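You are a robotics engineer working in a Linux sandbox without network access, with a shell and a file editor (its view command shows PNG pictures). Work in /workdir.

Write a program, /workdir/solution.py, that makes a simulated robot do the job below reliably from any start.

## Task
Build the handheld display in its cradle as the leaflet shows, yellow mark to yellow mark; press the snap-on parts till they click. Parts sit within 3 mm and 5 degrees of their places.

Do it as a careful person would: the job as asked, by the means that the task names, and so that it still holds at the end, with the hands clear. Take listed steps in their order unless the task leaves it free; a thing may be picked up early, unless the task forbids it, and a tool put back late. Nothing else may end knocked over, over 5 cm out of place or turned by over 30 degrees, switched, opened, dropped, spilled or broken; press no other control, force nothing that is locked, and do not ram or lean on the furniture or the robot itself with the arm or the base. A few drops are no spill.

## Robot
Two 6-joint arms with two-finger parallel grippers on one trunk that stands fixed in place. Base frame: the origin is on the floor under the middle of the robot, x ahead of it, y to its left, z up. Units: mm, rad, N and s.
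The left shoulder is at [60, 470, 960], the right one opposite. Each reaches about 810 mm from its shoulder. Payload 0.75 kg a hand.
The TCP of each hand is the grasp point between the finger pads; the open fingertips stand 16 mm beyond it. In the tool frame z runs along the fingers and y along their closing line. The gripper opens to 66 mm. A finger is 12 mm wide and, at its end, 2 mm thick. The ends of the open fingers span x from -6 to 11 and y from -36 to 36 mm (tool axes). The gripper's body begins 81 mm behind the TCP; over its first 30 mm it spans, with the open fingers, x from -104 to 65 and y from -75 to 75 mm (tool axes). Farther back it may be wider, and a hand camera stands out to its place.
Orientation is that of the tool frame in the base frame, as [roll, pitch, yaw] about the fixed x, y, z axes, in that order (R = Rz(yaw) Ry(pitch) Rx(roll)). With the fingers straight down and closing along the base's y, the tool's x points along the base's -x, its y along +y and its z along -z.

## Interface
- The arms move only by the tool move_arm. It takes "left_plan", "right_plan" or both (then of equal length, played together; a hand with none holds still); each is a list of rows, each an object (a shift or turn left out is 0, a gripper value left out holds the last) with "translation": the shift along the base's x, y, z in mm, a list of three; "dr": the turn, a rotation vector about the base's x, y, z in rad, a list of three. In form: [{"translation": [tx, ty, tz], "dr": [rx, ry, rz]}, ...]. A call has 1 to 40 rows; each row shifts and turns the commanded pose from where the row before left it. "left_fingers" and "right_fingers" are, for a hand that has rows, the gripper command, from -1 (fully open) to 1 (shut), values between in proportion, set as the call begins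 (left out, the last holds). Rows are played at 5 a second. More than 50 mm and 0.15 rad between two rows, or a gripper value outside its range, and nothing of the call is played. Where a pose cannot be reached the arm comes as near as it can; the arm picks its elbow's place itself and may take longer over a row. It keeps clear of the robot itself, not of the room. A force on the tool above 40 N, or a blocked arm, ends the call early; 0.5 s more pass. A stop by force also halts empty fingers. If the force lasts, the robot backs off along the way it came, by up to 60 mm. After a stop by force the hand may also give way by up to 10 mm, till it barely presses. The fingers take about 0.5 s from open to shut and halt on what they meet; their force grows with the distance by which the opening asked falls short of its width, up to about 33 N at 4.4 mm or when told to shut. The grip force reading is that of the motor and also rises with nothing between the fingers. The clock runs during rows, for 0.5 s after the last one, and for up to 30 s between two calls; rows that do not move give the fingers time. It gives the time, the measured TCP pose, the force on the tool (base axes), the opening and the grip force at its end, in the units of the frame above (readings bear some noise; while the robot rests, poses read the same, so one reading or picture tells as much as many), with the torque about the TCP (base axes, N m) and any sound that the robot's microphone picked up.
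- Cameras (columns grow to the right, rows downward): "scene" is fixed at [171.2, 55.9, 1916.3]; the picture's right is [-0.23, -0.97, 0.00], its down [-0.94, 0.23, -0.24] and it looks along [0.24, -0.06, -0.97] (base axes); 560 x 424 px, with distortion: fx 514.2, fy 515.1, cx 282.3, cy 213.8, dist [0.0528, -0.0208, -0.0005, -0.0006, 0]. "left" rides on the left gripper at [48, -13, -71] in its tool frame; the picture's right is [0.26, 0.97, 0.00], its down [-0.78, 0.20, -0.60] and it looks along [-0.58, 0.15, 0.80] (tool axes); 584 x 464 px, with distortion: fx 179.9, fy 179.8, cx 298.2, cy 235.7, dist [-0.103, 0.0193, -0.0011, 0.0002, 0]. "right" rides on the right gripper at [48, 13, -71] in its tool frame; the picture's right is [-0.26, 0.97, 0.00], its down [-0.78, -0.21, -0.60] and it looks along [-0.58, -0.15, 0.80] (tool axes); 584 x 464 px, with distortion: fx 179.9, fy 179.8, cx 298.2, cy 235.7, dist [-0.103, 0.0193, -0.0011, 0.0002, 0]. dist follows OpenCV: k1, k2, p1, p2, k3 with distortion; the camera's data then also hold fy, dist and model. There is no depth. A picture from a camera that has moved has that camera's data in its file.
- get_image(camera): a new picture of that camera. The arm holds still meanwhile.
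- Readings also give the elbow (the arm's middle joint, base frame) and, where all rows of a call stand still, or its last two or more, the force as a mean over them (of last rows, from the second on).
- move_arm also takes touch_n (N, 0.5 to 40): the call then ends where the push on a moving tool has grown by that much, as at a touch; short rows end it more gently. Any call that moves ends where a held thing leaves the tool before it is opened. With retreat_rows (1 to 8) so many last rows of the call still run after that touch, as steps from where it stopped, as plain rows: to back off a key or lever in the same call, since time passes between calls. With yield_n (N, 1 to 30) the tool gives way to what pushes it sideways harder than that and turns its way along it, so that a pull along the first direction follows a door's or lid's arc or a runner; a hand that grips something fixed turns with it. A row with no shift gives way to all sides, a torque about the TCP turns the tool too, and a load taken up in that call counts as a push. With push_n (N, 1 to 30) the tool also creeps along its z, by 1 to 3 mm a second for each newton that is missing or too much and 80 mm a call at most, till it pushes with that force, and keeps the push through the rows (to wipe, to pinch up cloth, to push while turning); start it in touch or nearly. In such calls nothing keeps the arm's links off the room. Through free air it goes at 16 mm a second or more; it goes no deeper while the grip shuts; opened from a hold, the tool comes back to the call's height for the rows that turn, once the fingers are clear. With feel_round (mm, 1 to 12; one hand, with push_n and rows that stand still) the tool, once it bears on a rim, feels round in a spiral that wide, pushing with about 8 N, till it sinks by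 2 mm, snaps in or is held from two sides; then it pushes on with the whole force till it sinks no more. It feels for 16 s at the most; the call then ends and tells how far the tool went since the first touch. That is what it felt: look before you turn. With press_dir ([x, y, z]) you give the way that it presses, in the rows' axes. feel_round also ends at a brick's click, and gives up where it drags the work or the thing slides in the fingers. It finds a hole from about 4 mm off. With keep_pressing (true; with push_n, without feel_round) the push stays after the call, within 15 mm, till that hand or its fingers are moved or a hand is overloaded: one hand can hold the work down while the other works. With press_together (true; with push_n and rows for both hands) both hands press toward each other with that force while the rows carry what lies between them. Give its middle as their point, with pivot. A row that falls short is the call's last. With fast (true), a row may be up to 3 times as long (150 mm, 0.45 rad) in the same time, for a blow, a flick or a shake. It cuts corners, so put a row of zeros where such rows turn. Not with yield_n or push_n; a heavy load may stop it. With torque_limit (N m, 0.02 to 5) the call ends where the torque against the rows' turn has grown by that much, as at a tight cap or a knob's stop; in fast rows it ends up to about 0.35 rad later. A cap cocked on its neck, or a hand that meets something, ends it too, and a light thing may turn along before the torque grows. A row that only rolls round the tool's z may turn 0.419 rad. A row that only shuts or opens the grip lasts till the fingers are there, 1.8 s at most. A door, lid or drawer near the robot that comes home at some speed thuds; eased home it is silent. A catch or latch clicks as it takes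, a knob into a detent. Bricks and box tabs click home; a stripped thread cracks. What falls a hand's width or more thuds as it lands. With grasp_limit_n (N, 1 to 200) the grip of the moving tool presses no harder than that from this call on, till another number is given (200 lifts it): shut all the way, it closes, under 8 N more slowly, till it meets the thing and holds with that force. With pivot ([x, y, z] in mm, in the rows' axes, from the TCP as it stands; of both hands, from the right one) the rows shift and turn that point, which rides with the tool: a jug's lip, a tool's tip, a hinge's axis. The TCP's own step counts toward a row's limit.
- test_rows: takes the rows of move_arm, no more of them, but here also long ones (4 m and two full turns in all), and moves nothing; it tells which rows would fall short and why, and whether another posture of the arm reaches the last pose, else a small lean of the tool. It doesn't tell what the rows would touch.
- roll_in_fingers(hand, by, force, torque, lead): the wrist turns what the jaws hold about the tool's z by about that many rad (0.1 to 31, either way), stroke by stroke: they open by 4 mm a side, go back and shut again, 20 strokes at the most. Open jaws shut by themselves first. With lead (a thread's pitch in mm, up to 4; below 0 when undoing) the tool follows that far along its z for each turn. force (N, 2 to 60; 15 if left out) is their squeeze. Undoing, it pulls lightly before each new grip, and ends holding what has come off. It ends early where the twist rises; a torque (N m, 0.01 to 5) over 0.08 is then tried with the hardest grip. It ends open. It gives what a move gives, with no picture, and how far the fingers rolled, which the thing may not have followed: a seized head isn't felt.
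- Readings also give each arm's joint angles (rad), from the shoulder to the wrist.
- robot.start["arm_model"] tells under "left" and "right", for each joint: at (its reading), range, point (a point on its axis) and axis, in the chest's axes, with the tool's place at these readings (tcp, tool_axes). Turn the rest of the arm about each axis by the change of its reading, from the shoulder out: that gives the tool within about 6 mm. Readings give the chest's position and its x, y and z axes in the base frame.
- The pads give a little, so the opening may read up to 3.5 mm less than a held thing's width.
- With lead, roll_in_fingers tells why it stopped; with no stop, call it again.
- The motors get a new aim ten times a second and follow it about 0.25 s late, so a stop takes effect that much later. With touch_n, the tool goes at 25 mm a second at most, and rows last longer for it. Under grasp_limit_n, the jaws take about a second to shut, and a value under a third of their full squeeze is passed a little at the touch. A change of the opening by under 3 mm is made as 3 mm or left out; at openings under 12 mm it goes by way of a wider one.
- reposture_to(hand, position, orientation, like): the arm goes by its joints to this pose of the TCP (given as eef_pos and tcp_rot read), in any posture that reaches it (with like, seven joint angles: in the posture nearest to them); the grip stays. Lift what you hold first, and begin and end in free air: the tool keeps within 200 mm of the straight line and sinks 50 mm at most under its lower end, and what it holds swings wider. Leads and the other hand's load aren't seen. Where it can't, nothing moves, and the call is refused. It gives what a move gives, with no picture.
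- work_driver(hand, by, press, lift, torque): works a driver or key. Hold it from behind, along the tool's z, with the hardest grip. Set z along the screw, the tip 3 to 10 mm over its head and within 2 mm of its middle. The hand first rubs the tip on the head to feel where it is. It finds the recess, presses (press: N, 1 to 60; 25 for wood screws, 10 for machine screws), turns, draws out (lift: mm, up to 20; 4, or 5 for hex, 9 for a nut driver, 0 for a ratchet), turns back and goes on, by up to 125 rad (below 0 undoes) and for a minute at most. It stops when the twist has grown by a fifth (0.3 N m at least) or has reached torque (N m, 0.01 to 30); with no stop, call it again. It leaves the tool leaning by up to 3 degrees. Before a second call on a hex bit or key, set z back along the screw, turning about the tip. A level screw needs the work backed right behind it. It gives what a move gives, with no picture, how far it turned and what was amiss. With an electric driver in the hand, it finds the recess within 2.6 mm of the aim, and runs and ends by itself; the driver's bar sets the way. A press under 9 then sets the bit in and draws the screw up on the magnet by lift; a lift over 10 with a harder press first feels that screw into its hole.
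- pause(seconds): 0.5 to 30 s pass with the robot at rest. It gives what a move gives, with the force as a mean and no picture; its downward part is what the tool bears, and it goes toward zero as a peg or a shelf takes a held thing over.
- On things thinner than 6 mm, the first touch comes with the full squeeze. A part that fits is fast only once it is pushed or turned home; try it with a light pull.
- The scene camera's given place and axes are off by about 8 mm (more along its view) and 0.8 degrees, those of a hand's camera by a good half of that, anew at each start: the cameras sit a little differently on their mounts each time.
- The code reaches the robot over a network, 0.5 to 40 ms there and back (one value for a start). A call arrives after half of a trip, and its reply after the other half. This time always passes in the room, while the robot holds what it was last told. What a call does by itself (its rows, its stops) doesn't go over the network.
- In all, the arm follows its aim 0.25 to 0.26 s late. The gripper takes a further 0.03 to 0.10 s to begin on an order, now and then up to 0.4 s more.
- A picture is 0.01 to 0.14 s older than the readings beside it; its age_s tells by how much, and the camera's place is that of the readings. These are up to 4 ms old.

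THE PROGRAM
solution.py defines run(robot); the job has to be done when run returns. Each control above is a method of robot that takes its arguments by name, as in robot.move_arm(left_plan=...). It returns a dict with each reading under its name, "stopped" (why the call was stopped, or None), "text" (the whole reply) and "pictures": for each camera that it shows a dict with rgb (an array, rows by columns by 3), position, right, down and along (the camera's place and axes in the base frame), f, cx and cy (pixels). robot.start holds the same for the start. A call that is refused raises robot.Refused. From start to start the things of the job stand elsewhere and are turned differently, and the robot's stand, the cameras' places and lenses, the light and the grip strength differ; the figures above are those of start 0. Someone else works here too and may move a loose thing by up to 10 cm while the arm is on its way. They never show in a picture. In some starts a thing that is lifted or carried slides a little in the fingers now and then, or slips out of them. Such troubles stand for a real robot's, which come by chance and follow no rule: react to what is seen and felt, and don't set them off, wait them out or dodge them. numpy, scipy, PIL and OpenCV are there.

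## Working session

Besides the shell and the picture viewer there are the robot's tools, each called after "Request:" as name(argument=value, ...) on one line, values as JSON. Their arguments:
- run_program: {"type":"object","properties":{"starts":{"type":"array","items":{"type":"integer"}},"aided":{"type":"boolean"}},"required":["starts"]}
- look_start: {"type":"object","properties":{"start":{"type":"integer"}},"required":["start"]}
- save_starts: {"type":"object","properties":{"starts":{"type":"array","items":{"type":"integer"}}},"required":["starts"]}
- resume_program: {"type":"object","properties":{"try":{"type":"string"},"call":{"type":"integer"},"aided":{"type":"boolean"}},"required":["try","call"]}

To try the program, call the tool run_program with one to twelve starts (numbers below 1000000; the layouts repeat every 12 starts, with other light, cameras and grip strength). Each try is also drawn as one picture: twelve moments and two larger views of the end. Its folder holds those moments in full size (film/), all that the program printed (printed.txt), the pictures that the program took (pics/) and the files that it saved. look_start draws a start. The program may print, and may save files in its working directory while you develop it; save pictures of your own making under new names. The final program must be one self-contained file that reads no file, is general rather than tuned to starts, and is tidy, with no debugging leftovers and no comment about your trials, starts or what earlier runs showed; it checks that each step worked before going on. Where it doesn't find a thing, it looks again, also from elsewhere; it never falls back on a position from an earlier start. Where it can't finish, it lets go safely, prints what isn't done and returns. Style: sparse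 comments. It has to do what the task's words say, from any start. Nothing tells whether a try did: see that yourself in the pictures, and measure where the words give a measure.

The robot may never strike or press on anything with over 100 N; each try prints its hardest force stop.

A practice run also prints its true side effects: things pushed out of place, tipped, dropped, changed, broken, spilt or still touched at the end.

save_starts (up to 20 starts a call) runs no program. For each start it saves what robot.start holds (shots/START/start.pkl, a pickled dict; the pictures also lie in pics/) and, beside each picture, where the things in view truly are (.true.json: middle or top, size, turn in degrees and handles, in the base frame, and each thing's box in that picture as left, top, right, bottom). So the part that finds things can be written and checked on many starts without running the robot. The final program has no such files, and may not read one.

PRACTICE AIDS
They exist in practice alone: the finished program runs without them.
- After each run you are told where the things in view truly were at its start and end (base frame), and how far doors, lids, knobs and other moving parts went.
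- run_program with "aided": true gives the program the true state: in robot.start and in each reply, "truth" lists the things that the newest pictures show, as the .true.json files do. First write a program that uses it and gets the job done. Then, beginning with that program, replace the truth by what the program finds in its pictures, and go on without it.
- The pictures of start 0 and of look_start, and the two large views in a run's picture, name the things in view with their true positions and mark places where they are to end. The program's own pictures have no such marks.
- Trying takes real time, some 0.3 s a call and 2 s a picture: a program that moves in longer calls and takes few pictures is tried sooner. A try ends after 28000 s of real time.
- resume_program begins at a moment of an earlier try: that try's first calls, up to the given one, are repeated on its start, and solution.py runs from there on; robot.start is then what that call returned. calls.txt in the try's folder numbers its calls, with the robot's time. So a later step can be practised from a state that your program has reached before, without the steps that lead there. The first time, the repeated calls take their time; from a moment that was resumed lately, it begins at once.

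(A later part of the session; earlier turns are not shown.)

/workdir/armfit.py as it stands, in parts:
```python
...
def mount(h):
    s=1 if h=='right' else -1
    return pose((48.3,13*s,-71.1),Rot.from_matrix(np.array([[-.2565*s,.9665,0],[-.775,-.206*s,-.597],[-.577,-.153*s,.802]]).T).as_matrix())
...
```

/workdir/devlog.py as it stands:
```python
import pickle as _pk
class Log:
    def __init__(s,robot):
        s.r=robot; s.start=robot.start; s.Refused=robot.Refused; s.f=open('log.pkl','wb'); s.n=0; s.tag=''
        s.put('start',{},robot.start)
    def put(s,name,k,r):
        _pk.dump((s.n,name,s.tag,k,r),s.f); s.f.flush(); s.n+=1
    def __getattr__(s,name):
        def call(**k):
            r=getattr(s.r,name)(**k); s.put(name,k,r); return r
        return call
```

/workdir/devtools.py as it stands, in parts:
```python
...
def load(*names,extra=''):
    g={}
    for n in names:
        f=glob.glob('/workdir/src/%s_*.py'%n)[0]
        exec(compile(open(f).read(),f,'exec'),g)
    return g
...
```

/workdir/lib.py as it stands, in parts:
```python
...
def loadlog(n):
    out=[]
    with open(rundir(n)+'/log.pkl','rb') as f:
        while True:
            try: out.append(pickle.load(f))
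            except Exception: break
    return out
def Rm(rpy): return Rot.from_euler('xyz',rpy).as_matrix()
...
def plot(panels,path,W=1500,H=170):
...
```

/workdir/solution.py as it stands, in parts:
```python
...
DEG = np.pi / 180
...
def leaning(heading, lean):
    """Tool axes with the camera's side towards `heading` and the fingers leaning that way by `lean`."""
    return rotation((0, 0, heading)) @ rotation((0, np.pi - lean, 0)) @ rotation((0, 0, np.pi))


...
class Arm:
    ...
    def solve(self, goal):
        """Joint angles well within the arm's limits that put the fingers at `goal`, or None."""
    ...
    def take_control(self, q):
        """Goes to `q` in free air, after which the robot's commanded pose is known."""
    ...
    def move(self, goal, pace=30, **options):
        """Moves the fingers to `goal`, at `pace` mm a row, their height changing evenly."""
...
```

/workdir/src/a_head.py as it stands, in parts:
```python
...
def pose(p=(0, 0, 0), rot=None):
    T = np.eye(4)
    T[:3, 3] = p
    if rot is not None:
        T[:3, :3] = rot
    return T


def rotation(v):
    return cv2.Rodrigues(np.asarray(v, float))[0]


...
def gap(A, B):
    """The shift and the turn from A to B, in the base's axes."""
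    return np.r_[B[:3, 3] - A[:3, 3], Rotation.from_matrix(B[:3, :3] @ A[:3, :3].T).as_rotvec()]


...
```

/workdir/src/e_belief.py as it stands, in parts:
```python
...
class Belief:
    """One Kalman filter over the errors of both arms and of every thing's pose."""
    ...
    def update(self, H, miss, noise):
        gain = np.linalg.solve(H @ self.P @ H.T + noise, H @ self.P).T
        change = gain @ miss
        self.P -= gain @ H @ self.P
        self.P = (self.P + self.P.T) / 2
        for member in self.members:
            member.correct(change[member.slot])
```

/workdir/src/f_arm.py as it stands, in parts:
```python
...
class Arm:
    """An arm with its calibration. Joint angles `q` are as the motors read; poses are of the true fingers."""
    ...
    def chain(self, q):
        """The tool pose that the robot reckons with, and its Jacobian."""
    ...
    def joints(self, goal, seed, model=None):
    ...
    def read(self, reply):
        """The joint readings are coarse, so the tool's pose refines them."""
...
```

```bash
cd /workdir; cat > t5.py <<'E'
from devtools import *
import sys
G=load('a','b','c','d','e','f');globals().update({k:v for k,v in G.items() if not k.startswith('__')})
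np.set_printoptions(precision=2,suppress=True,linewidth=200)
for d in ('runs/011_start108','runs/011_start109'):
  class R: start=loadlog(d)[0][4]
  for h in('left','right'): print(Arm(R,h,Belief()).mount[:3].ravel(),{k:v for k,v in R.start['pictures'][h].items() if k in('f','cx','cy','dist')})
D=pickle.load(open(sys.argv[1]+'/id.pkl','rb'))
c=np.array([d[2] for d in D]);q=np.array([d[3] for d in D]);q0=c[0]
plot([[(c[:,j]-q0[j])*1000,(q[:,j]-q0[j])*1000] for j in range(6)],'tmp/a.png',1800,230)
plot([[(q[:,j]-c[:,j])*1000] for j in range(6)],'tmp/b.png',1800,200)
E
python3 t5.py runs/011_start108
```

```text
[  0.26  -0.78  -0.58  48.18   0.97   0.21   0.15 -12.82  -0.    -0.6    0.8  -71.2 ] {'f': 179.9, 'cx': 298.2, 'cy': 235.7, 'dist': array([-0.1 ,  0.02, -0.  ,  0.  ,  0.  ])}
[ -0.26  -0.78  -0.58  47.42   0.97  -0.21  -0.15  12.56  -0.    -0.6    0.8  -69.06] {'f': 179.9, 'cx': 298.2, 'cy': 235.7, 'dist': array([-0.1 ,  0.02, -0.  ,  0.  ,  0.  ])}
[  0.26  -0.78  -0.58  48.28   0.97   0.21   0.15 -11.82   0.    -0.6    0.8  -71.59] {'f': 179.9, 'cx': 298.2, 'cy': 235.7, 'dist': array([-0.1 ,  0.02, -0.  ,  0.  ,  0.  ])}
[ -0.26  -0.78  -0.58  47.58   0.97  -0.21  -0.15  13.69  -0.    -0.6    0.8  -71.41] {'f': 179.9, 'cx': 298.2, 'cy': 235.7, 'dist': array([-0.1 ,  0.02, -0.  ,  0.  ,  0.  ])}
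```

View /workdir/tmp/a.png

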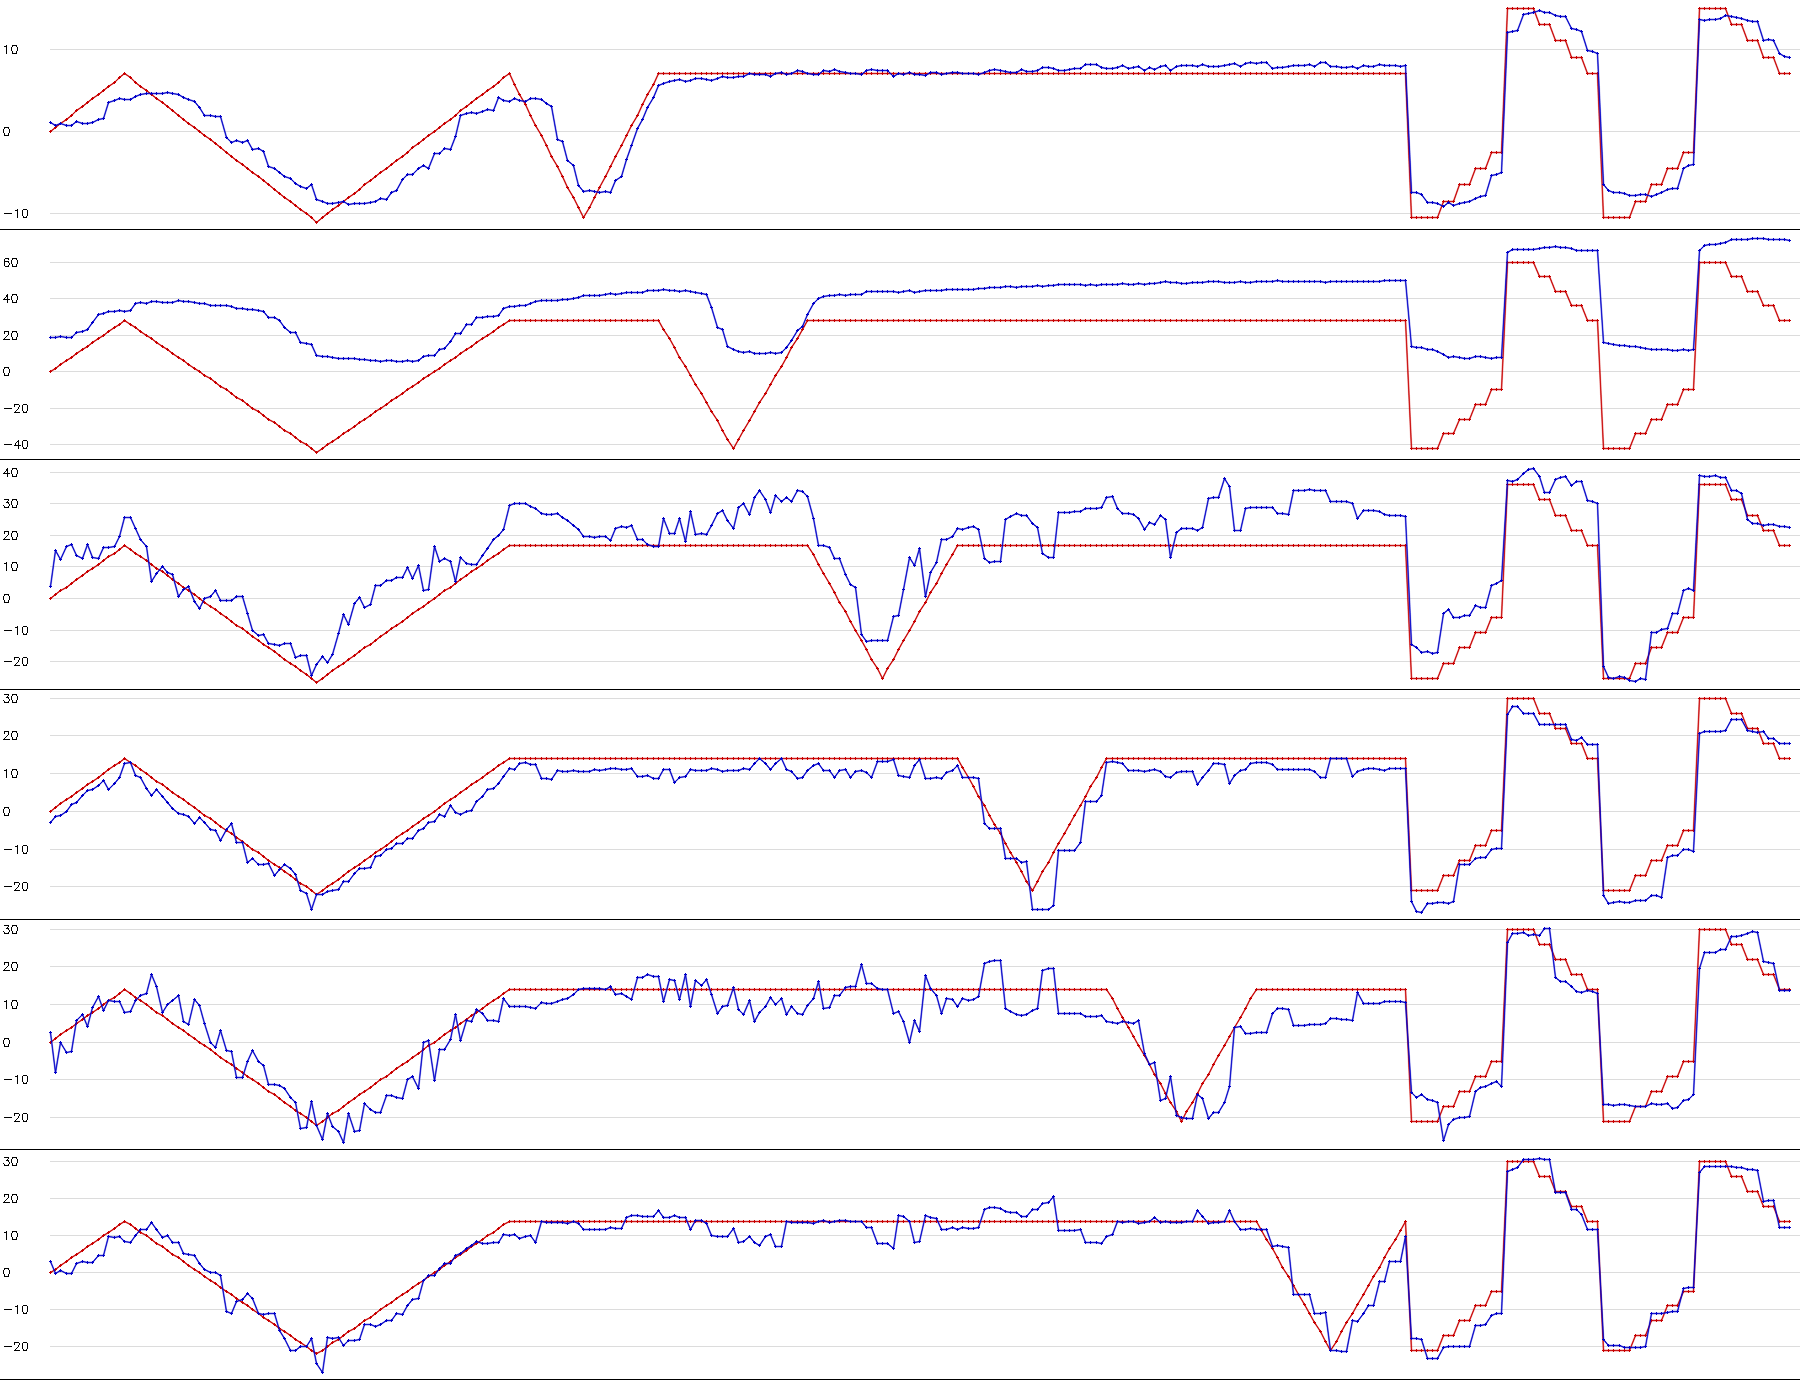

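View /workdir/tmp/b.png

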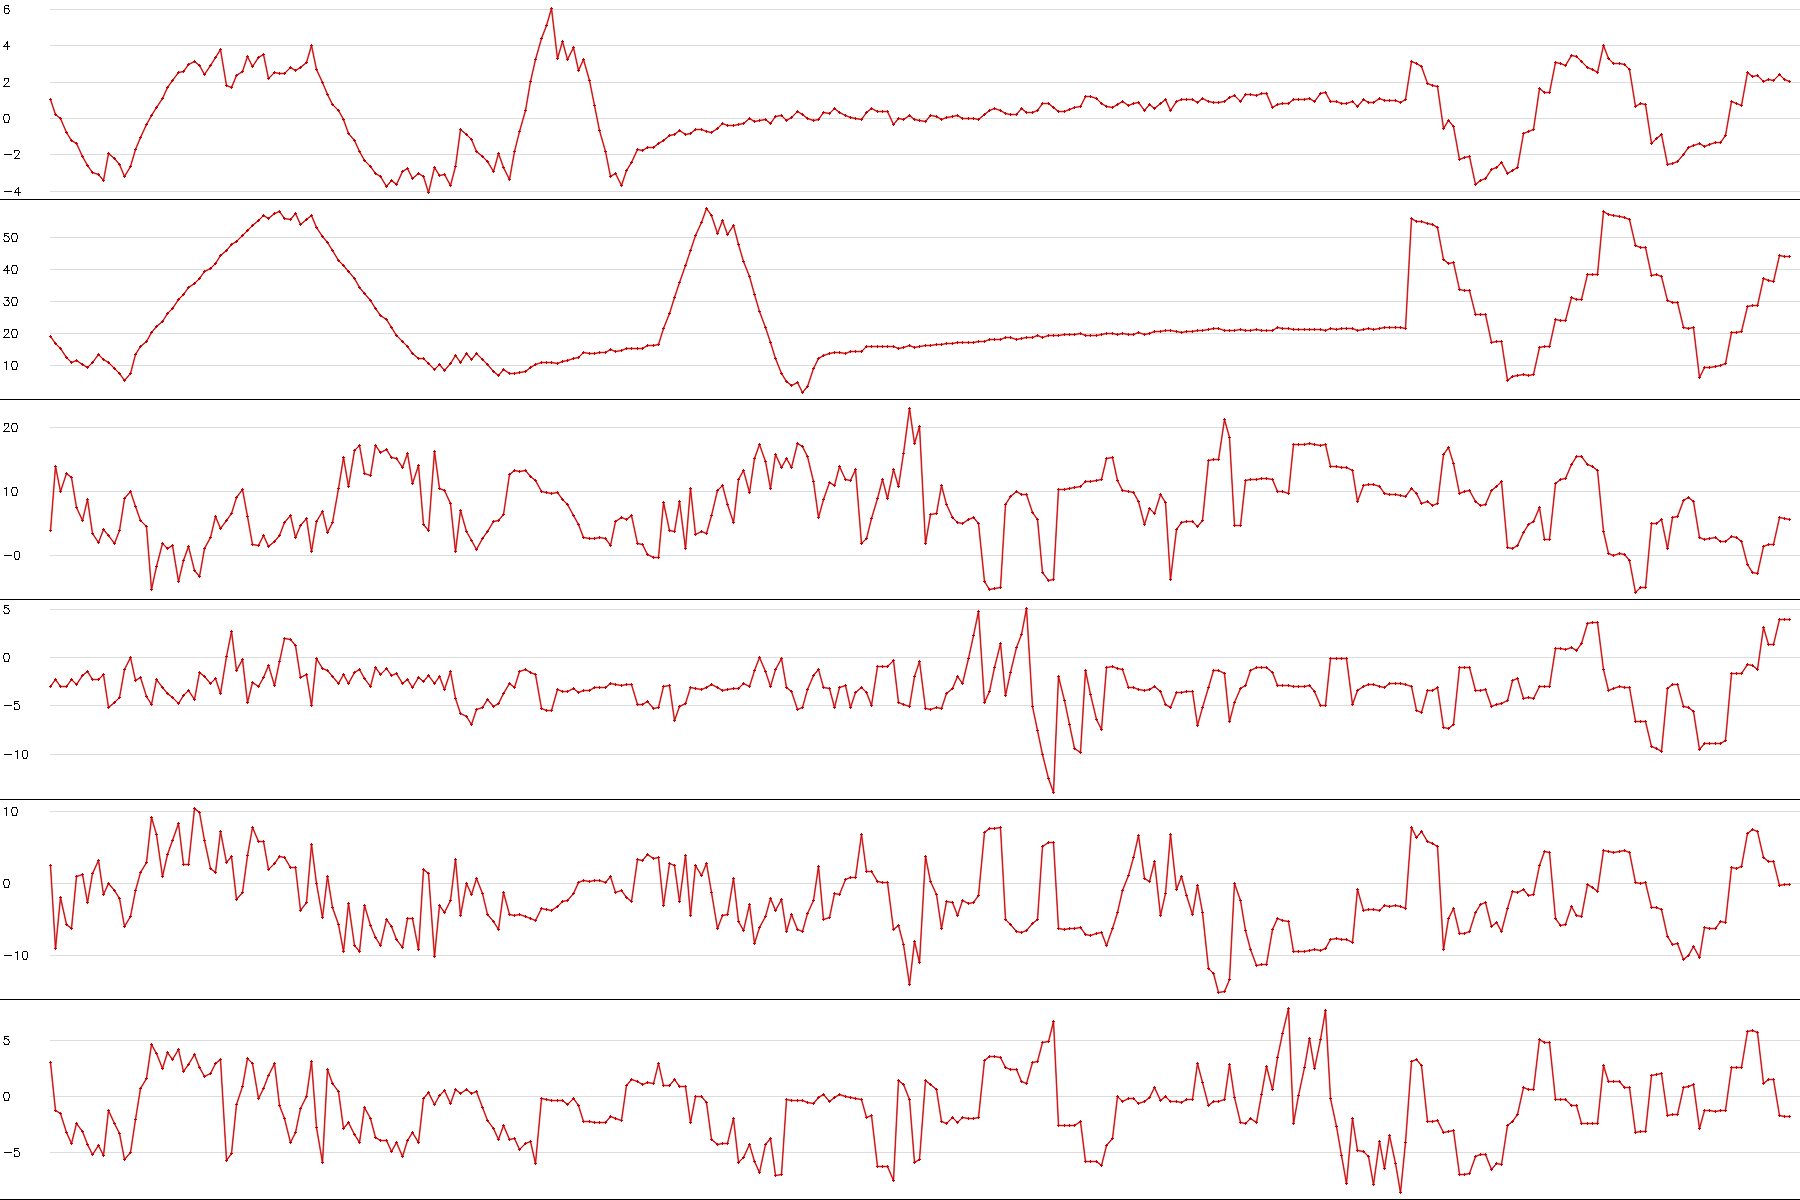

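```bash
cd /workdir; cat > t6.py <<'E'
from devtools import *
import sys
G=load('a','b','c','d','e','f');globals().update({k:v for k,v in G.items() if not k.startswith('__')})
np.set_printoptions(precision=1,suppress=True,linewidth=200)
d=sys.argv[1]
class R: start=loadlog(d)[0][4]
a=Arm(R,'right',Belief())
D=pickle.load(open(d+'/id.pkl','rb'))
c=np.array([x[2] for x in D]);q=np.array([x[3] for x in D])
for i in range(169,228):
    T=a.chain(c[i])[0];r=Rot.from_matrix(T[:3,:3])
    print(D[i][0],T[:3,3],r.as_euler('xyz')*1000,((q[i]-c[0])*1000)[2:])
def test(name,f):
    e=[]
    for k in c:
        T=a.chain(k)[0];T2=pose(T[:3,3],f(Rot.from_matrix(T[:3,:3])).as_matrix());e.append(a.joints(T2,k))
    e=np.array(e);print(name,np.diff(q-e,axis=0).std(0)*1000)
test('none',lambda r:r)
for s in(.005,.01,np.pi/360,np.pi/180,.02):
    Q=lambda v:np.round(v/s)*s
    test('euler%g'%s,lambda r:Rot.from_euler('xyz',Q(r.as_euler('xyz'))))
    test('rotvec%g'%s,lambda r:Rot.from_rotvec(Q(r.as_rotvec())))
    test('quat%g'%s,lambda r:Rot.from_quat(Q(r.as_quat())))
    test('mat%g'%s,lambda r:Rot.from_matrix(Q(r.as_matrix())))
E
python3 t6.py runs/011_start108 | sed 's/  */ /g'
```

```text
one2 [489.2 -7.5 849.8] [-3091.8 -426.2 1547.5] [19.7 10.8 11.3 12.1]
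one2 [488.7 -8. 848.7] [-3089.4 -424.1 1546.5] [22.1 12.1 9.4 11.7]
one3 [488.9 -8.3 848.6] [-3091.2 -422.3 1547.7] [21.9 8.8 11.6 12.2]
one3 [489.2 -8.6 848.4] [-3093. -420.5 1548.8] [22.4 8.9 11.2 12.1]
one3 [489.5 -9. 848.2] [-3094.8 -418.7 1549.9] [22.7 8.8 11.3 12.1]
one3 [489.7 -9.3 848.1] [-3096.6 -416.8 1551. ] [21.8 8.8 12.2 12.1]
one3 [490. -9.7 847.9] [-3098.4 -415. 1552.2] [12.8 -3.1 21. 17.2]
one3 [490.2 -10. 847.7] [-3100.3 -413.2 1553.3] [11.5 -4.5 21.5 17.6]
one3 [490.5 -10.4 847.6] [-3102.1 -411.3 1554.4] [11.7 -4.5 21.6 17.6]
one3 [490.8 -10.7 847.4] [-3103.9 -409.5 1555.5] [11.8 -4.5 21.7 17.5]
one3 [491. -11. 847.3] [-3105.6 -407.6 1556.6] [ 24.9 -12.4 9. 16.6]
one3 [491.3 -11.4 847.1] [-3107.4 -405.8 1557.7] [ 26. -12.5 8.2 16.4]
one3 [491.6 -11.7 846.9] [-3109.2 -404. 1558.8] [ 26.8 -12.4 7.3 16.4]
one3 [491.8 -12.1 846.8] [-3111. -402.1 1559.9] [ 26.3 -13.6 7.2 15.3]
one3 [492.1 -12.4 846.6] [-3112.8 -400.3 1560.9] [ 26.4 -13.4 7.4 15.2]
one3 [492.4 -12.8 846.5] [-3114.6 -398.4 1562. ] [ 23.6 -26. 8.4 17. ]
one3 [492.1 -12.4 846.6] [-3112.8 -400.3 1560.9] [ 22.4 -26.1 9. 17.1]
one3 [491.8 -12.1 846.8] [-3111. -402.1 1559.9] [ 14.2 -26. 19.1 18.8]
one3 [491.6 -11.7 846.9] [-3109.2 -404. 1558.8] [ 12.8 -26. 19.6 18.9]
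one3 [491.3 -11.4 847.1] [-3107.4 -405.8 1557.7] [ 13.1 -24.9 19.7 20.6]
one3 [491. -11. 847.3] [-3105.6 -407.6 1556.6] [ 27.1 -10.4 7.7 11.4]
one3 [490.8 -10.7 847.4] [-3103.9 -409.5 1555.5] [ 27.1 -10.4 7.6 11.4]
one3 [490.5 -10.4 847.6] [-3102.1 -411.3 1554.4] [ 27.3 -10.4 7.7 11.4]
one3 [490.2 -10. 847.7] [-3100.3 -413.2 1553.3] [ 27.4 -10.4 7.7 11.4]
one3 [490. -9.7 847.9] [-3098.4 -415. 1552.2] [27.6 -8.3 7.8 11.8]
one3 [489.7 -9.3 848.1] [-3096.6 -416.8 1551. ] [28.4 2.7 6.9 8.3]
one3 [489.5 -9. 848.2] [-3094.8 -418.7 1549.9] [28.4 2.7 6.8 8.3]
one3 [489.2 -8.6 848.4] [-3093. -420.5 1548.8] [28.6 2.6 6.9 8.2]
one3 [488.9 -8.3 848.6] [-3091.2 -422.3 1547.7] [28.8 4. 7.1 7.9]
one3 [488.7 -8. 848.7] [-3089.4 -424.1 1546.5] [32.1 13. 5.4 9.7]
one4 [489.1 -7.7 848.8] [-3091.4 -425.6 1546.4] [32.2 13.1 5.3 10.3]
one4 [489.5 -7.4 848.9] [-3093.3 -427.1 1546.4] [28.6 12.9 4.9 14. ]
one4 [489.9 -7.2 849. ] [-3095.3 -428.5 1546.3] [27. 12.8 5.4 13.6]
one4 [490.3 -6.9 849.1] [-3097.3 -430. 1546.2] [26.9 10.9 5.1 13.8]
one4 [490.7 -6.6 849.2] [-3099.3 -431.5 1546.1] [26.7 10.9 5. 13.9]
one4 [491.1 -6.4 849.3] [-3101.3 -432.9 1546.1] [25.3 10.7 5.6 13.4]
one4 [491.5 -6.1 849.5] [-3103.3 -434.4 1546. ] [21.8 10.6 -2.9 13.6]
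one4 [491.9 -5.8 849.6] [-3105.3 -435.8 1545.9] [24.2 10.7 -5.8 13.9]
one4 [492.4 -5.6 849.7] [-3107.3 -437.3 1545.9] [23.4 11.1 -5.5 14.8]
one4 [492.8 -5.3 849.8] [-3109.3 -438.8 1545.8] [ 26.4 10.5 -15.5 13.6]
one4 [493.2 -5.1 849.9] [-3111.3 -440.2 1545.8] [ 25.1 9.2 -15. 14. ]
one4 [493.6 -4.8 850. ] [-3113.3 -441.7 1545.7] [13.1 8.9 -9.2 13.5]
one4 [494. -4.5 850.1] [-3115.3 -443.2 1545.7] [ 20.8 10.4 -19.4 13.6]
one4 [494.4 -4.3 850.2] [-3117.3 -444.6 1545.6] [ 22. 10.4 -20.1 13.5]
one4 [494. -4.5 850.1] [-3115.3 -443.2 1545.7] [ 22.1 10.5 -20.2 13.8]
one4 [493.6 -4.8 850. ] [-3113.3 -441.7 1545.7] [ 22.1 10.5 -20.3 13.7]
one4 [493.2 -5.1 849.9] [-3111.3 -440.2 1545.8] [ 21.4 7. -13.8 16.9]
one4 [492.8 -5.3 849.8] [-3109.3 -438.8 1545.8] [ 22.4 8.9 -15. 15.3]
one4 [492.4 -5.6 849.7] [-3107.3 -437.3 1545.9] [ 31.7 10.9 -20.4 13.2]
one4 [491.9 -5.8 849.6] [-3105.3 -435.8 1545.9] [ 31.8 12.7 -18.6 13.6]
one4 [491.5 -6.1 849.5] [-3103.3 -434.4 1546. ] [ 31.8 12.7 -18.6 13.6]
one4 [491.1 -6.4 849.3] [-3101.3 -432.9 1546.1] [ 38.1 12.3 -16.1 13.8]
one4 [490.7 -6.6 849.2] [-3099.3 -431.5 1546.1] [ 35.3 7.4 -11.8 16.8]
one4 [490.3 -6.9 849.1] [-3097.3 -430. 1546.2] [21.5 9.4 3.9 13.9]
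one4 [489.9 -7.2 849. ] [-3095.3 -428.5 1546.3] [21.5 10.8 4.1 11.7]
one4 [489.5 -7.4 848.9] [-3093.3 -427.1 1546.4] [28.6 11.2 2.4 11.7]
one4 [489.1 -7.7 848.8] [-3091.4 -425.6 1546.4] [28.8 12.7 2.2 12.1]
one4 [488.7 -8. 848.7] [-3089.4 -424.1 1546.5] [28.7 12.9 2.5 11.7]
one5 [488.7 -8. 848.7] [-3090.5 -424.3 1549.3] [28.8 12.9 2.7 11.7]
none [0.6 3.5 3.7 2.1 3.8 2.3]
euler0.005 [0.8 4.2 6.3 3. 5.8 3.4]
rotvec0.005 [0.9 3.6 4.8 2.8 4.5 3. ]
quat0.005 [1.1 5.2 9.7 4.2 8.7 4.5]
mat0.005 [0.8 3.9 5. 2.9 4.9 3.2]
euler0.01 [ 1.4 6.1 10.8 4.7 9.8 4.7]
rotvec0.01 [1.1 4.9 7.1 4. 6.9 3.8]
quat0.01 [ 1.8 8.5 15.8 6.9 14.2 7.5]
mat0.01 [1.1 5. 8.5 4. 7.8 4. ]
euler0.00872665 [1.2 5.3 9.1 4.2 8.4 4.2]
rotvec0.00872665 [1.1 4.4 6.4 4.2 6.1 3.7]
quat0.00872665 [ 1.5 7.7 14.3 5.3 13. 7.1]
mat0.00872665 [1. 4.4 6.6 3.6 6.1 3.5]
euler0.0174533 [ 1.9 8.3 15.3 6.5 13.9 6.5]
rotvec0.0174533 [ 1.6 5.9 10.9 5.5 9.8 5. ]
quat0.0174533 [ 1.9 10.2 21.5 6.9 19.1 8.9]
mat0.0174533 [1.3 5.5 9.9 4.8 8.9 5.1]
euler0.02 [ 2.1 9.2 16.6 7.2 15.5 7.6]
rotvec0.02 [ 1.6 6.6 12.1 5.5 11. 5.6]
quat0.02 [ 2.2 10.1 21.5 8.6 19. 9.9]
mat0.02 [ 1.6 5.2 10.3 5.9 9.2 4.9]
```

```bash
cd /workdir; cat > t7.py <<'E'
from devtools import *
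import sys
G=load('a','b','c','d','e','f');globals().update({k:v for k,v in G.items() if not k.startswith('__')})
np.set_printoptions(precision=1,suppress=True,linewidth=200)
def track(d,hand='right'):
  L=loadlog(d)
  class R: start=L[0][4]
  A={h:Arm(R,h,Belief()) for h in('left','right')};out=[]
  for i,name,tag,k,r in L:
    if name=='reposture_to':
        a=A[k['hand']];a.T=pose(k['position'],Rm(k['orientation']));a.read(r)
    if name=='move_arm' and hand+'_plan' in k:
        a=A[hand]
        for row in k[hand+'_plan']: a.T=pose(a.T[:3,3]+row.get('translation',0),rotation(row.get('dr',(0,0,0)))@a.T[:3,:3])
        a.read(r);out.append((tag,a.joints(a.T,a.q),a.q.copy(),gap(a.T,a.chain(a.q)[0]),a.force))
  return out
if __name__=='__main__':
  D=track(sys.argv[1]);c=np.array([d[1] for d in D]);q=np.array([d[2] for d in D]);g=np.array([d[3] for d in D])
  print([(i,d[0]) for i,d in enumerate(D) if i==0 or d[0]!=D[i-1][0]])
  plot([[(q[:,j]-c[:,j])*1000] for j in range(6)]+[[g[:,0],g[:,1]],[g[:,2]],[g[:,3]*1e3,g[:,4]*1e3,g[:,5]*1e3]],'tmp/a.png',1800,160)
E
python3 t7.py runs/009_start4
```

```text
[(0, 'down'), (1, 'zero'), (21, 'tiny'), (46, '0.2'), (71, '1'), (96, 'up'), (97, 'down'), (98, '1hold'), (118, 'slow'), (133, 'up'), (134, 'down'), (135, 'touch'), (155, 'fast')]
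```

View /workdir/tmp/a.png

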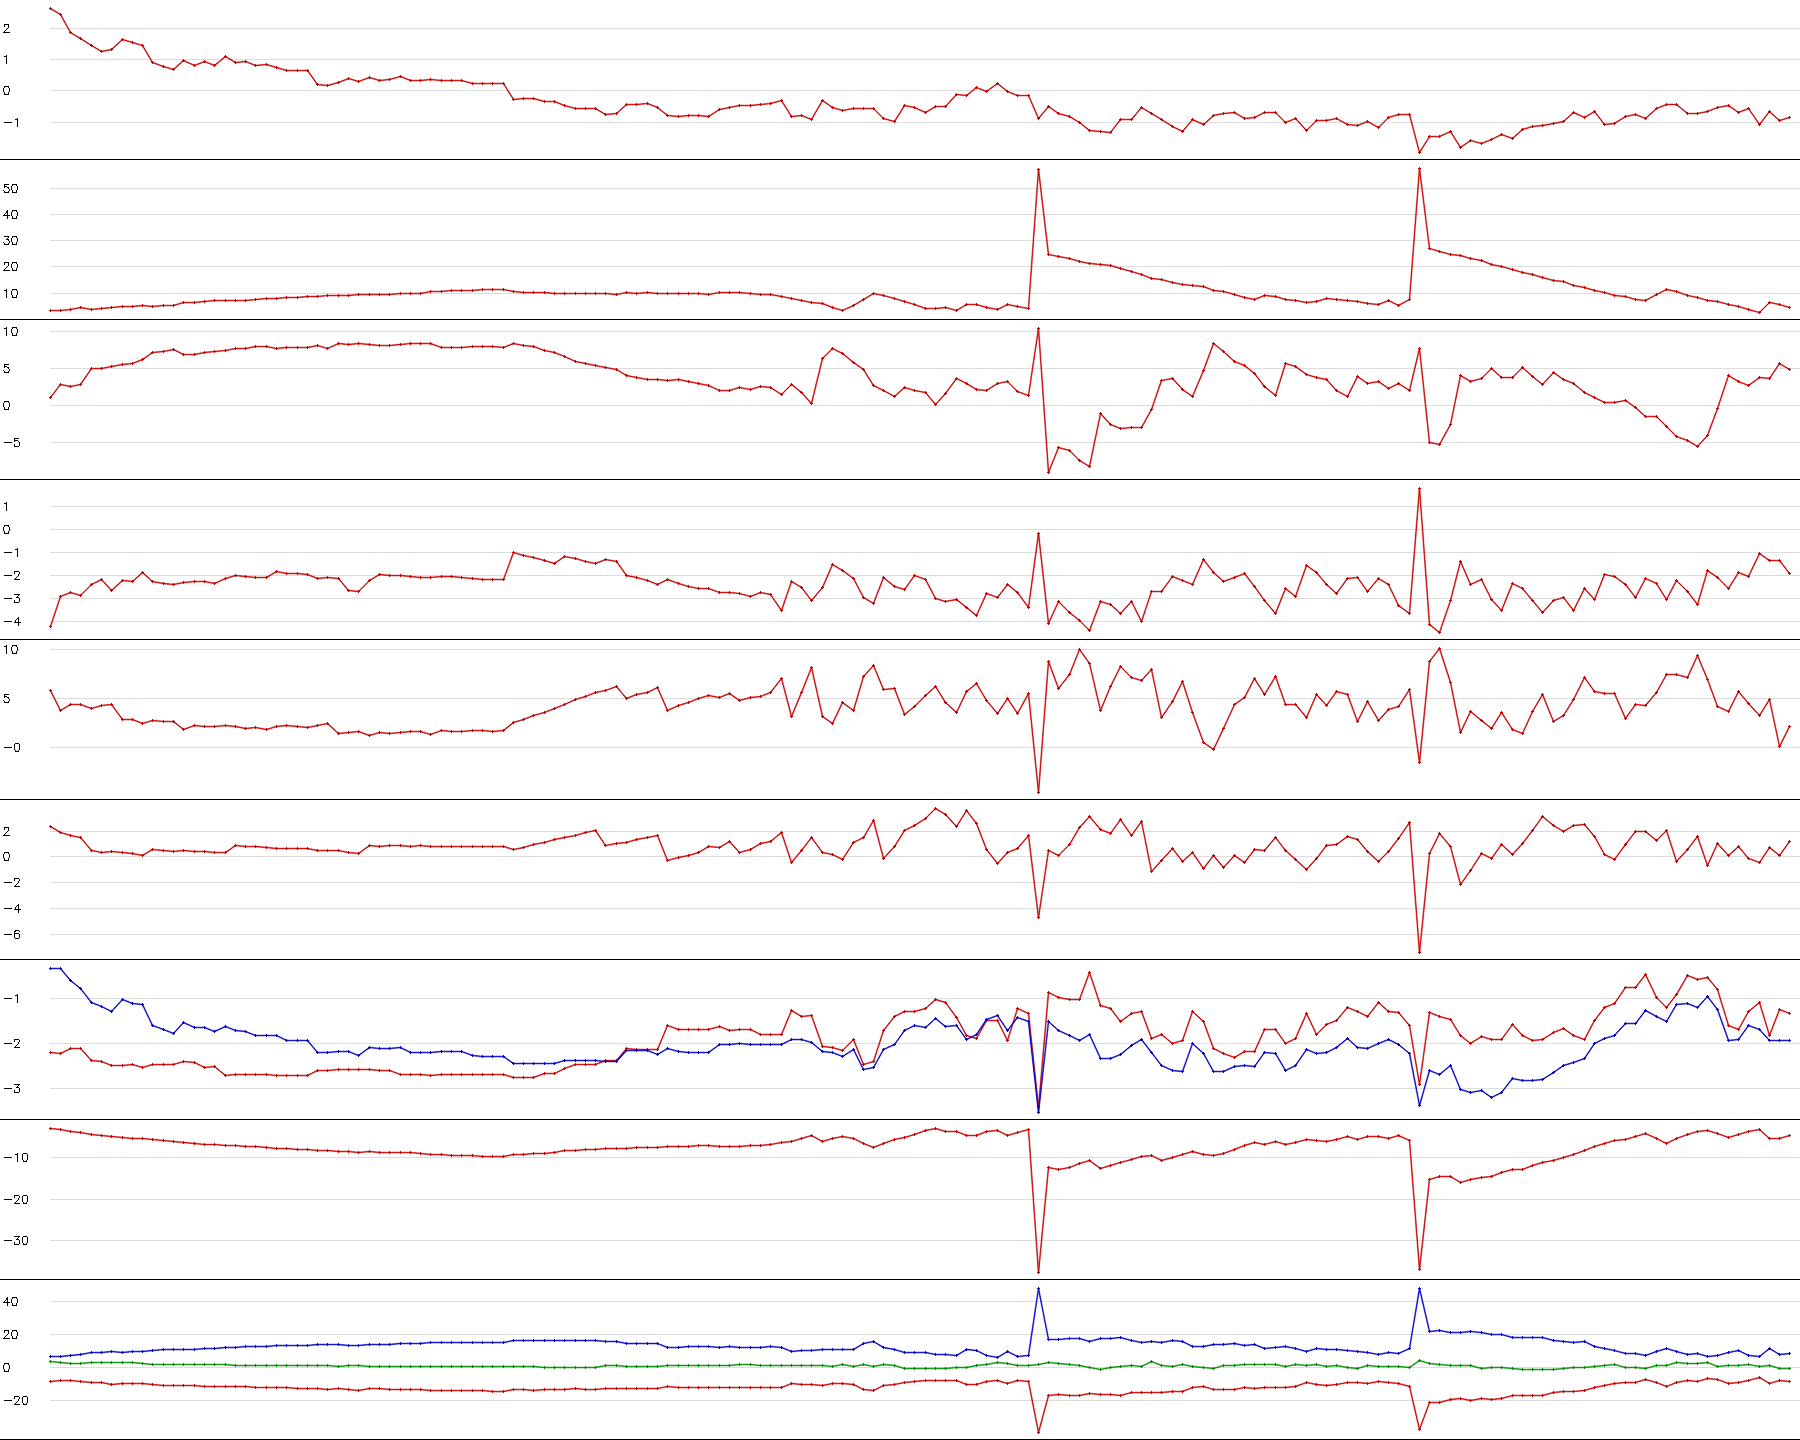

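```bash
cd /workdir; cat > exp8.py <<'E'
def run(robot):
    robot=Log(robot)
    B=Belief();A={h:Arm(robot,h,B) for h in('left','right')}
    def P(a,x,y,z,hd,ln): return pose((x,a.sign*y,z),leaning(-a.sign*hd*DEG,ln*DEG))
    for a in A.values(): a.take_control(a.solve(P(a,380,520,930,90,0)))
    a=A['right']
    a.move(P(a,500,10,860,90,25))
    def go(tag,t=(0,0,0),w=(0,0,0),n=1):
        robot.tag=tag;robot.move_arm(right_plan=[{'translation':list(map(float,t)),'dr':list(map(float,w))}]+[{}]*(n-1))
    for j in (2,0,1):
        for s in(1,-1):
            for k in range(35): go('r%d'%j,w=np.eye(3)[j]*s*.001)
    for k in range(12): go('flip',w=np.array([0,0,.03])*(-1)**k,n=3)
    for k in range(12): go('flip2',w=np.array([.03,0,0])*(-1)**k,n=3)
    for j in (0,1):
        for s in(1,-1):
            for k in range(25): go('t%d'%j,t=np.eye(3)[j]*s*.4)
E
cat src/a_* src/b_* src/c_* src/d_* src/e_* src/f_* devlog.py exp8.py > solution.py
```

```text
(no output)
```

Request:
run_program(starts=[108])

```text
start 108: the program ran to its end; ended at 262 s after 337 calls; force stops 0; side effects: none; picture: runs/012_start108/film.png
truly, at the start (base frame, mm): back shell middle [356.0, -126.0, 752.0], turned -111.0 degrees; round speaker middle [441.0, -402.0, 745.0], turned -122.0 degrees; white spacer middle [631.0, -244.0, 752.0], turned -87.0 degrees; white spacer middle [634.0, -296.0, 752.0], turned -87.0 degrees; white spacer middle [636.0, -348.0, 752.0], turned -87.0 degrees; white spacer middle [639.0, -400.0, 752.0], turned -87.0 degrees; circuit board middle [342.0, 342.0, 771.0], turned -100.0 degrees; light guide middle [434.0, 365.0, 758.0], turned -105.0 degrees; diffuser middle [414.0, 275.0, 757.0], turned -102.0 degrees; black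 screen middle [395.0, 185.0, 758.0], turned -99.0 degrees; battery middle [372.0, -347.0, 745.0], turned -84.0 degrees; backlight frame middle [311.0, 200.0, 763.0], turned -102.0 degrees; steel bezel middle [497.0, 257.0, 756.0], turned -102.0 degrees; front cover middle [475.0, -222.0, 751.0], turned -102.0 degrees; red key cap middle [681.0, -241.0, 752.0], turned -87.0 degrees; yellow key cap middle [684.0, -293.0, 752.0], turned -87.0 degrees
truly, at the end (base frame, mm): back shell middle [356.0, -126.0, 752.0], turned -111.0 degrees; round speaker middle [441.0, -402.0, 745.0], turned -122.0 degrees; circuit board middle [342.0, 342.0, 771.0], turned -100.0 degrees; light guide middle [434.0, 365.0, 758.0], turned -105.0 degrees; diffuser middle [414.0, 275.0, 757.0], turned -102.0 degrees; black screen middle [395.0, 185.0, 758.0], turned -99.0 degrees; battery middle [372.0, -347.0, 745.0], turned -84.0 degrees; backlight frame middle [311.0, 200.0, 763.0], turned -102.0 degrees; steel bezel middle [497.0, 257.0, 756.0], turned -102.0 degrees; front cover middle [475.0, -222.0, 751.0], turned -102.0 degrees; black wheel cap middle [689.0, -397.0, 754.0], turned -87.0 degrees; display leaflet middle [765.0, 57.0, 873.0], turned -92.0 degrees; panel holder middle [414.0, 275.0, 748.0], turned -102.0 degrees; peg holder middle [660.0, -320.0, 745.0], turned -87.0 degrees
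```

```bash
cd /workdir; python3 t7.py runs/012_start108
```

```text
[(0, ''), (1, 'r2'), (71, 'r0'), (141, 'r1'), (211, 'flip'), (223, 'flip2'), (235, 't0'), (285, 't1')]
```

View /workdir/tmp/a.png

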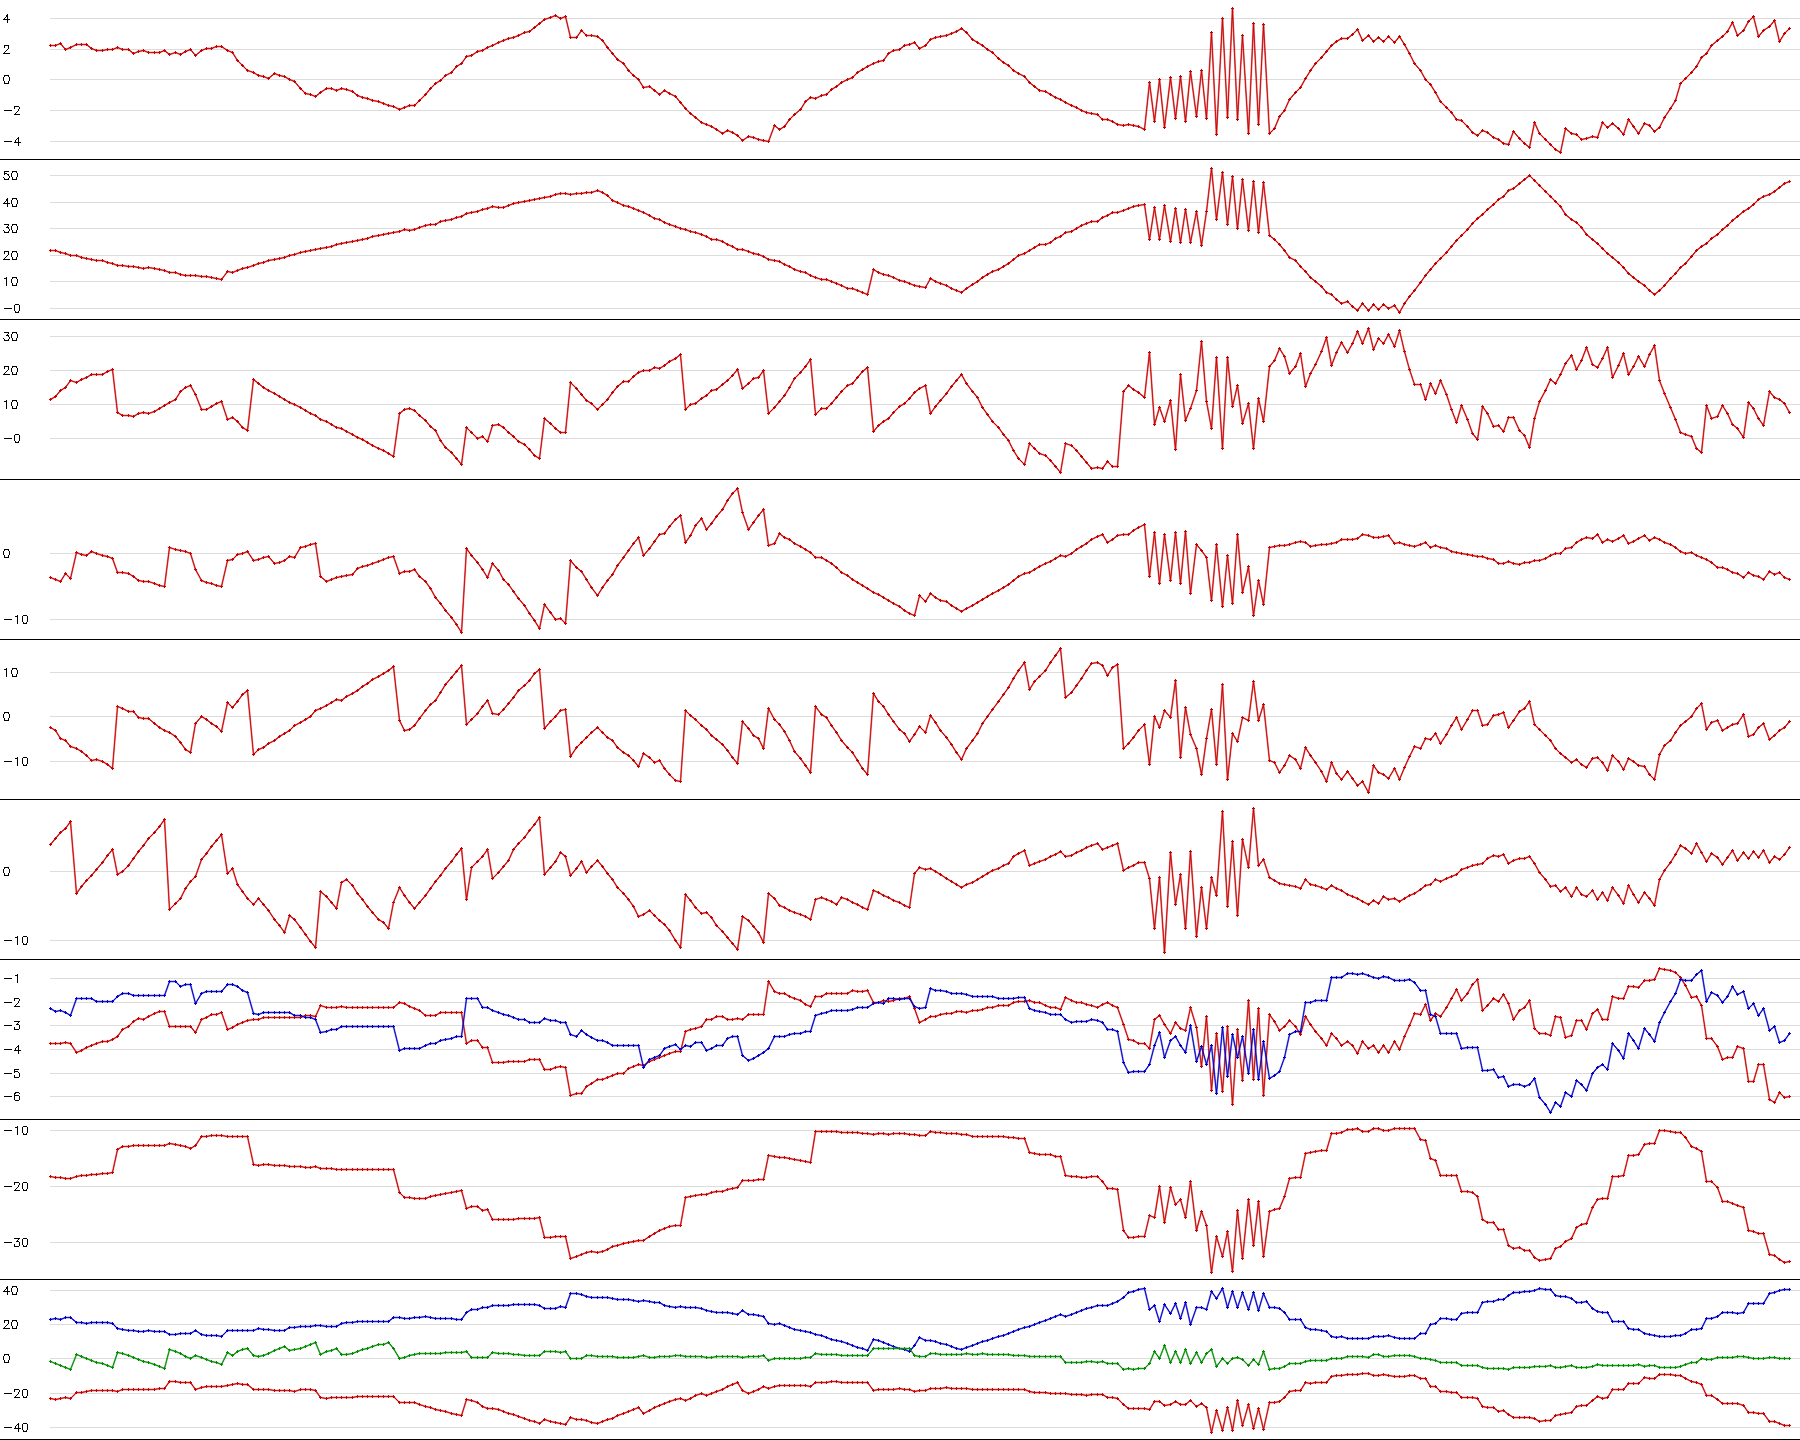

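```bash
cd /workdir; cat > exp8.py <<'E'
def run(robot):
    robot=Log(robot)
    B=Belief();A={h:Arm(robot,h,B) for h in('left','right')}
    def P(a,x,y,z,hd,ln): return pose((x,a.sign*y,z),leaning(-a.sign*hd*DEG,ln*DEG))
    for a in A.values(): a.take_control(a.solve(P(a,380,520,930,90,0)))
    a=A['right']
    a.move(P(a,500,10,860,90,25))
    def go(tag,t=(0,0,0),w=(0,0,0),n=1,m=1,**k):
        robot.tag=tag;robot.move_arm(right_plan=[{'translation':list(map(float,np.array(t)/m)),'dr':list(map(float,np.array(w)/m))}]*m+[{}]*(n-1),**k)
    for k in range(12): go('tz',t=np.array([0,0,45])*(-1)**k,n=3,m=6)
    for k in range(12): go('tzr',t=np.array([0,0,45])*(-1)**k,w=np.array([0,0,.002])*(-1)**k,n=3,m=6)
    for k in range(12): go('tzR',t=np.array([0,0,45])*(-1)**k,w=np.array([0,0,.05])*(-1)**k,n=3,m=6)
    for k in range(12): go('tzRR',t=np.array([0,0,45])*(-1)**k,w=np.array([0,0,.2])*(-1)**k,n=3,m=6)
    for k in range(12): go('piv',t=np.array([0,0,45])*(-1)**k,w=np.array([0,0,.05])*(-1)**k,n=3,m=6,pivot=[0,0,0.01])
    q0=a.command.copy()
    def rep(tag,q):
        robot.tag=tag;a.take_control(q+a.band[:,0])
    for k in range(12): rep('rep',q0+np.array([0,-.07,.03,0,.03,.03])*(k%2==0))
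    q=q0.copy()
    for s in(1,-1):
        for k in range(20): q[4]+=s*.001;rep('rep5',q)
    for s in(1,-1):
        for k in range(20): q[2]+=s*.002;rep('rep3',q)
E
cat src/a_* src/b_* src/c_* src/d_* src/e_* src/f_* devlog.py exp8.py > solution.py
python3 - <<'E'
s=open('/workdir/t7.py').read()
s=s.replace("a.T=pose(k['position'],Rm(k['orientation']));a.read(r)\n","a.T=pose(k['position'],Rm(k['orientation']));a.read(r)\n        if tag.startswith('rep'): out.append((tag,a.joints(a.T,a.q),a.q.copy(),gap(a.T,a.chain(a.q)[0]),a.force))\n")
open('/workdir/t7.py','w').write(s)
E
```

```text
(no output)
```

Request:
run_program(starts=[108])

```text
start 108: the program ran to its end; ended at 205 s after 155 calls; force stops 0; side effects: none; picture: runs/013_start108/film.png
truly, at the start (base frame, mm): back shell middle [356.0, -126.0, 752.0], turned -111.0 degrees; round speaker middle [441.0, -402.0, 745.0], turned -122.0 degrees; white spacer middle [631.0, -244.0, 752.0], turned -87.0 degrees; white spacer middle [634.0, -296.0, 752.0], turned -87.0 degrees; white spacer middle [636.0, -348.0, 752.0], turned -87.0 degrees; white spacer middle [639.0, -400.0, 752.0], turned -87.0 degrees; circuit board middle [342.0, 342.0, 771.0], turned -100.0 degrees; light guide middle [434.0, 365.0, 758.0], turned -105.0 degrees; diffuser middle [414.0, 275.0, 757.0], turned -102.0 degrees; black screen middle [395.0, 185.0, 758.0], turned -99.0 degrees; battery middle [372.0, -347.0, 745.0], turned -84.0 degrees; backlight frame middle [311.0, 200.0, 763.0], turned -102.0 degrees; steel bezel middle [497.0, 257.0, 756.0], turned -102.0 degrees; front cover middle [475.0, -222.0, 751.0], turned -102.0 degrees; red key cap middle [681.0, -241.0, 752.0], turned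 -87.0 degrees; yellow key cap middle [684.0, -293.0, 752.0], turned -87.0 degrees
truly, at the end (base frame, mm): back shell middle [356.0, -126.0, 752.0], turned -111.0 degrees; round speaker middle [441.0, -402.0, 745.0], turned -122.0 degrees; circuit board middle [342.0, 342.0, 771.0], turned -100.0 degrees; light guide middle [434.0, 365.0, 758.0], turned -105.0 degrees; diffuser middle [414.0, 275.0, 757.0], turned -102.0 degrees; black screen middle [395.0, 185.0, 758.0], turned -99.0 degrees; battery middle [372.0, -347.0, 745.0], turned -84.0 degrees; backlight frame middle [311.0, 200.0, 763.0], turned -102.0 degrees; steel bezel middle [497.0, 257.0, 756.0], turned -102.0 degrees; front cover middle [475.0, -222.0, 751.0], turned -102.0 degrees; black wheel cap middle [689.0, -397.0, 754.0], turned -87.0 degrees; display leaflet middle [765.0, 57.0, 873.0], turned -92.0 degrees; panel holder middle [414.0, 275.0, 748.0], turned -102.0 degrees; peg holder middle [660.0, -320.0, 745.0], turned -87.0 degrees
```

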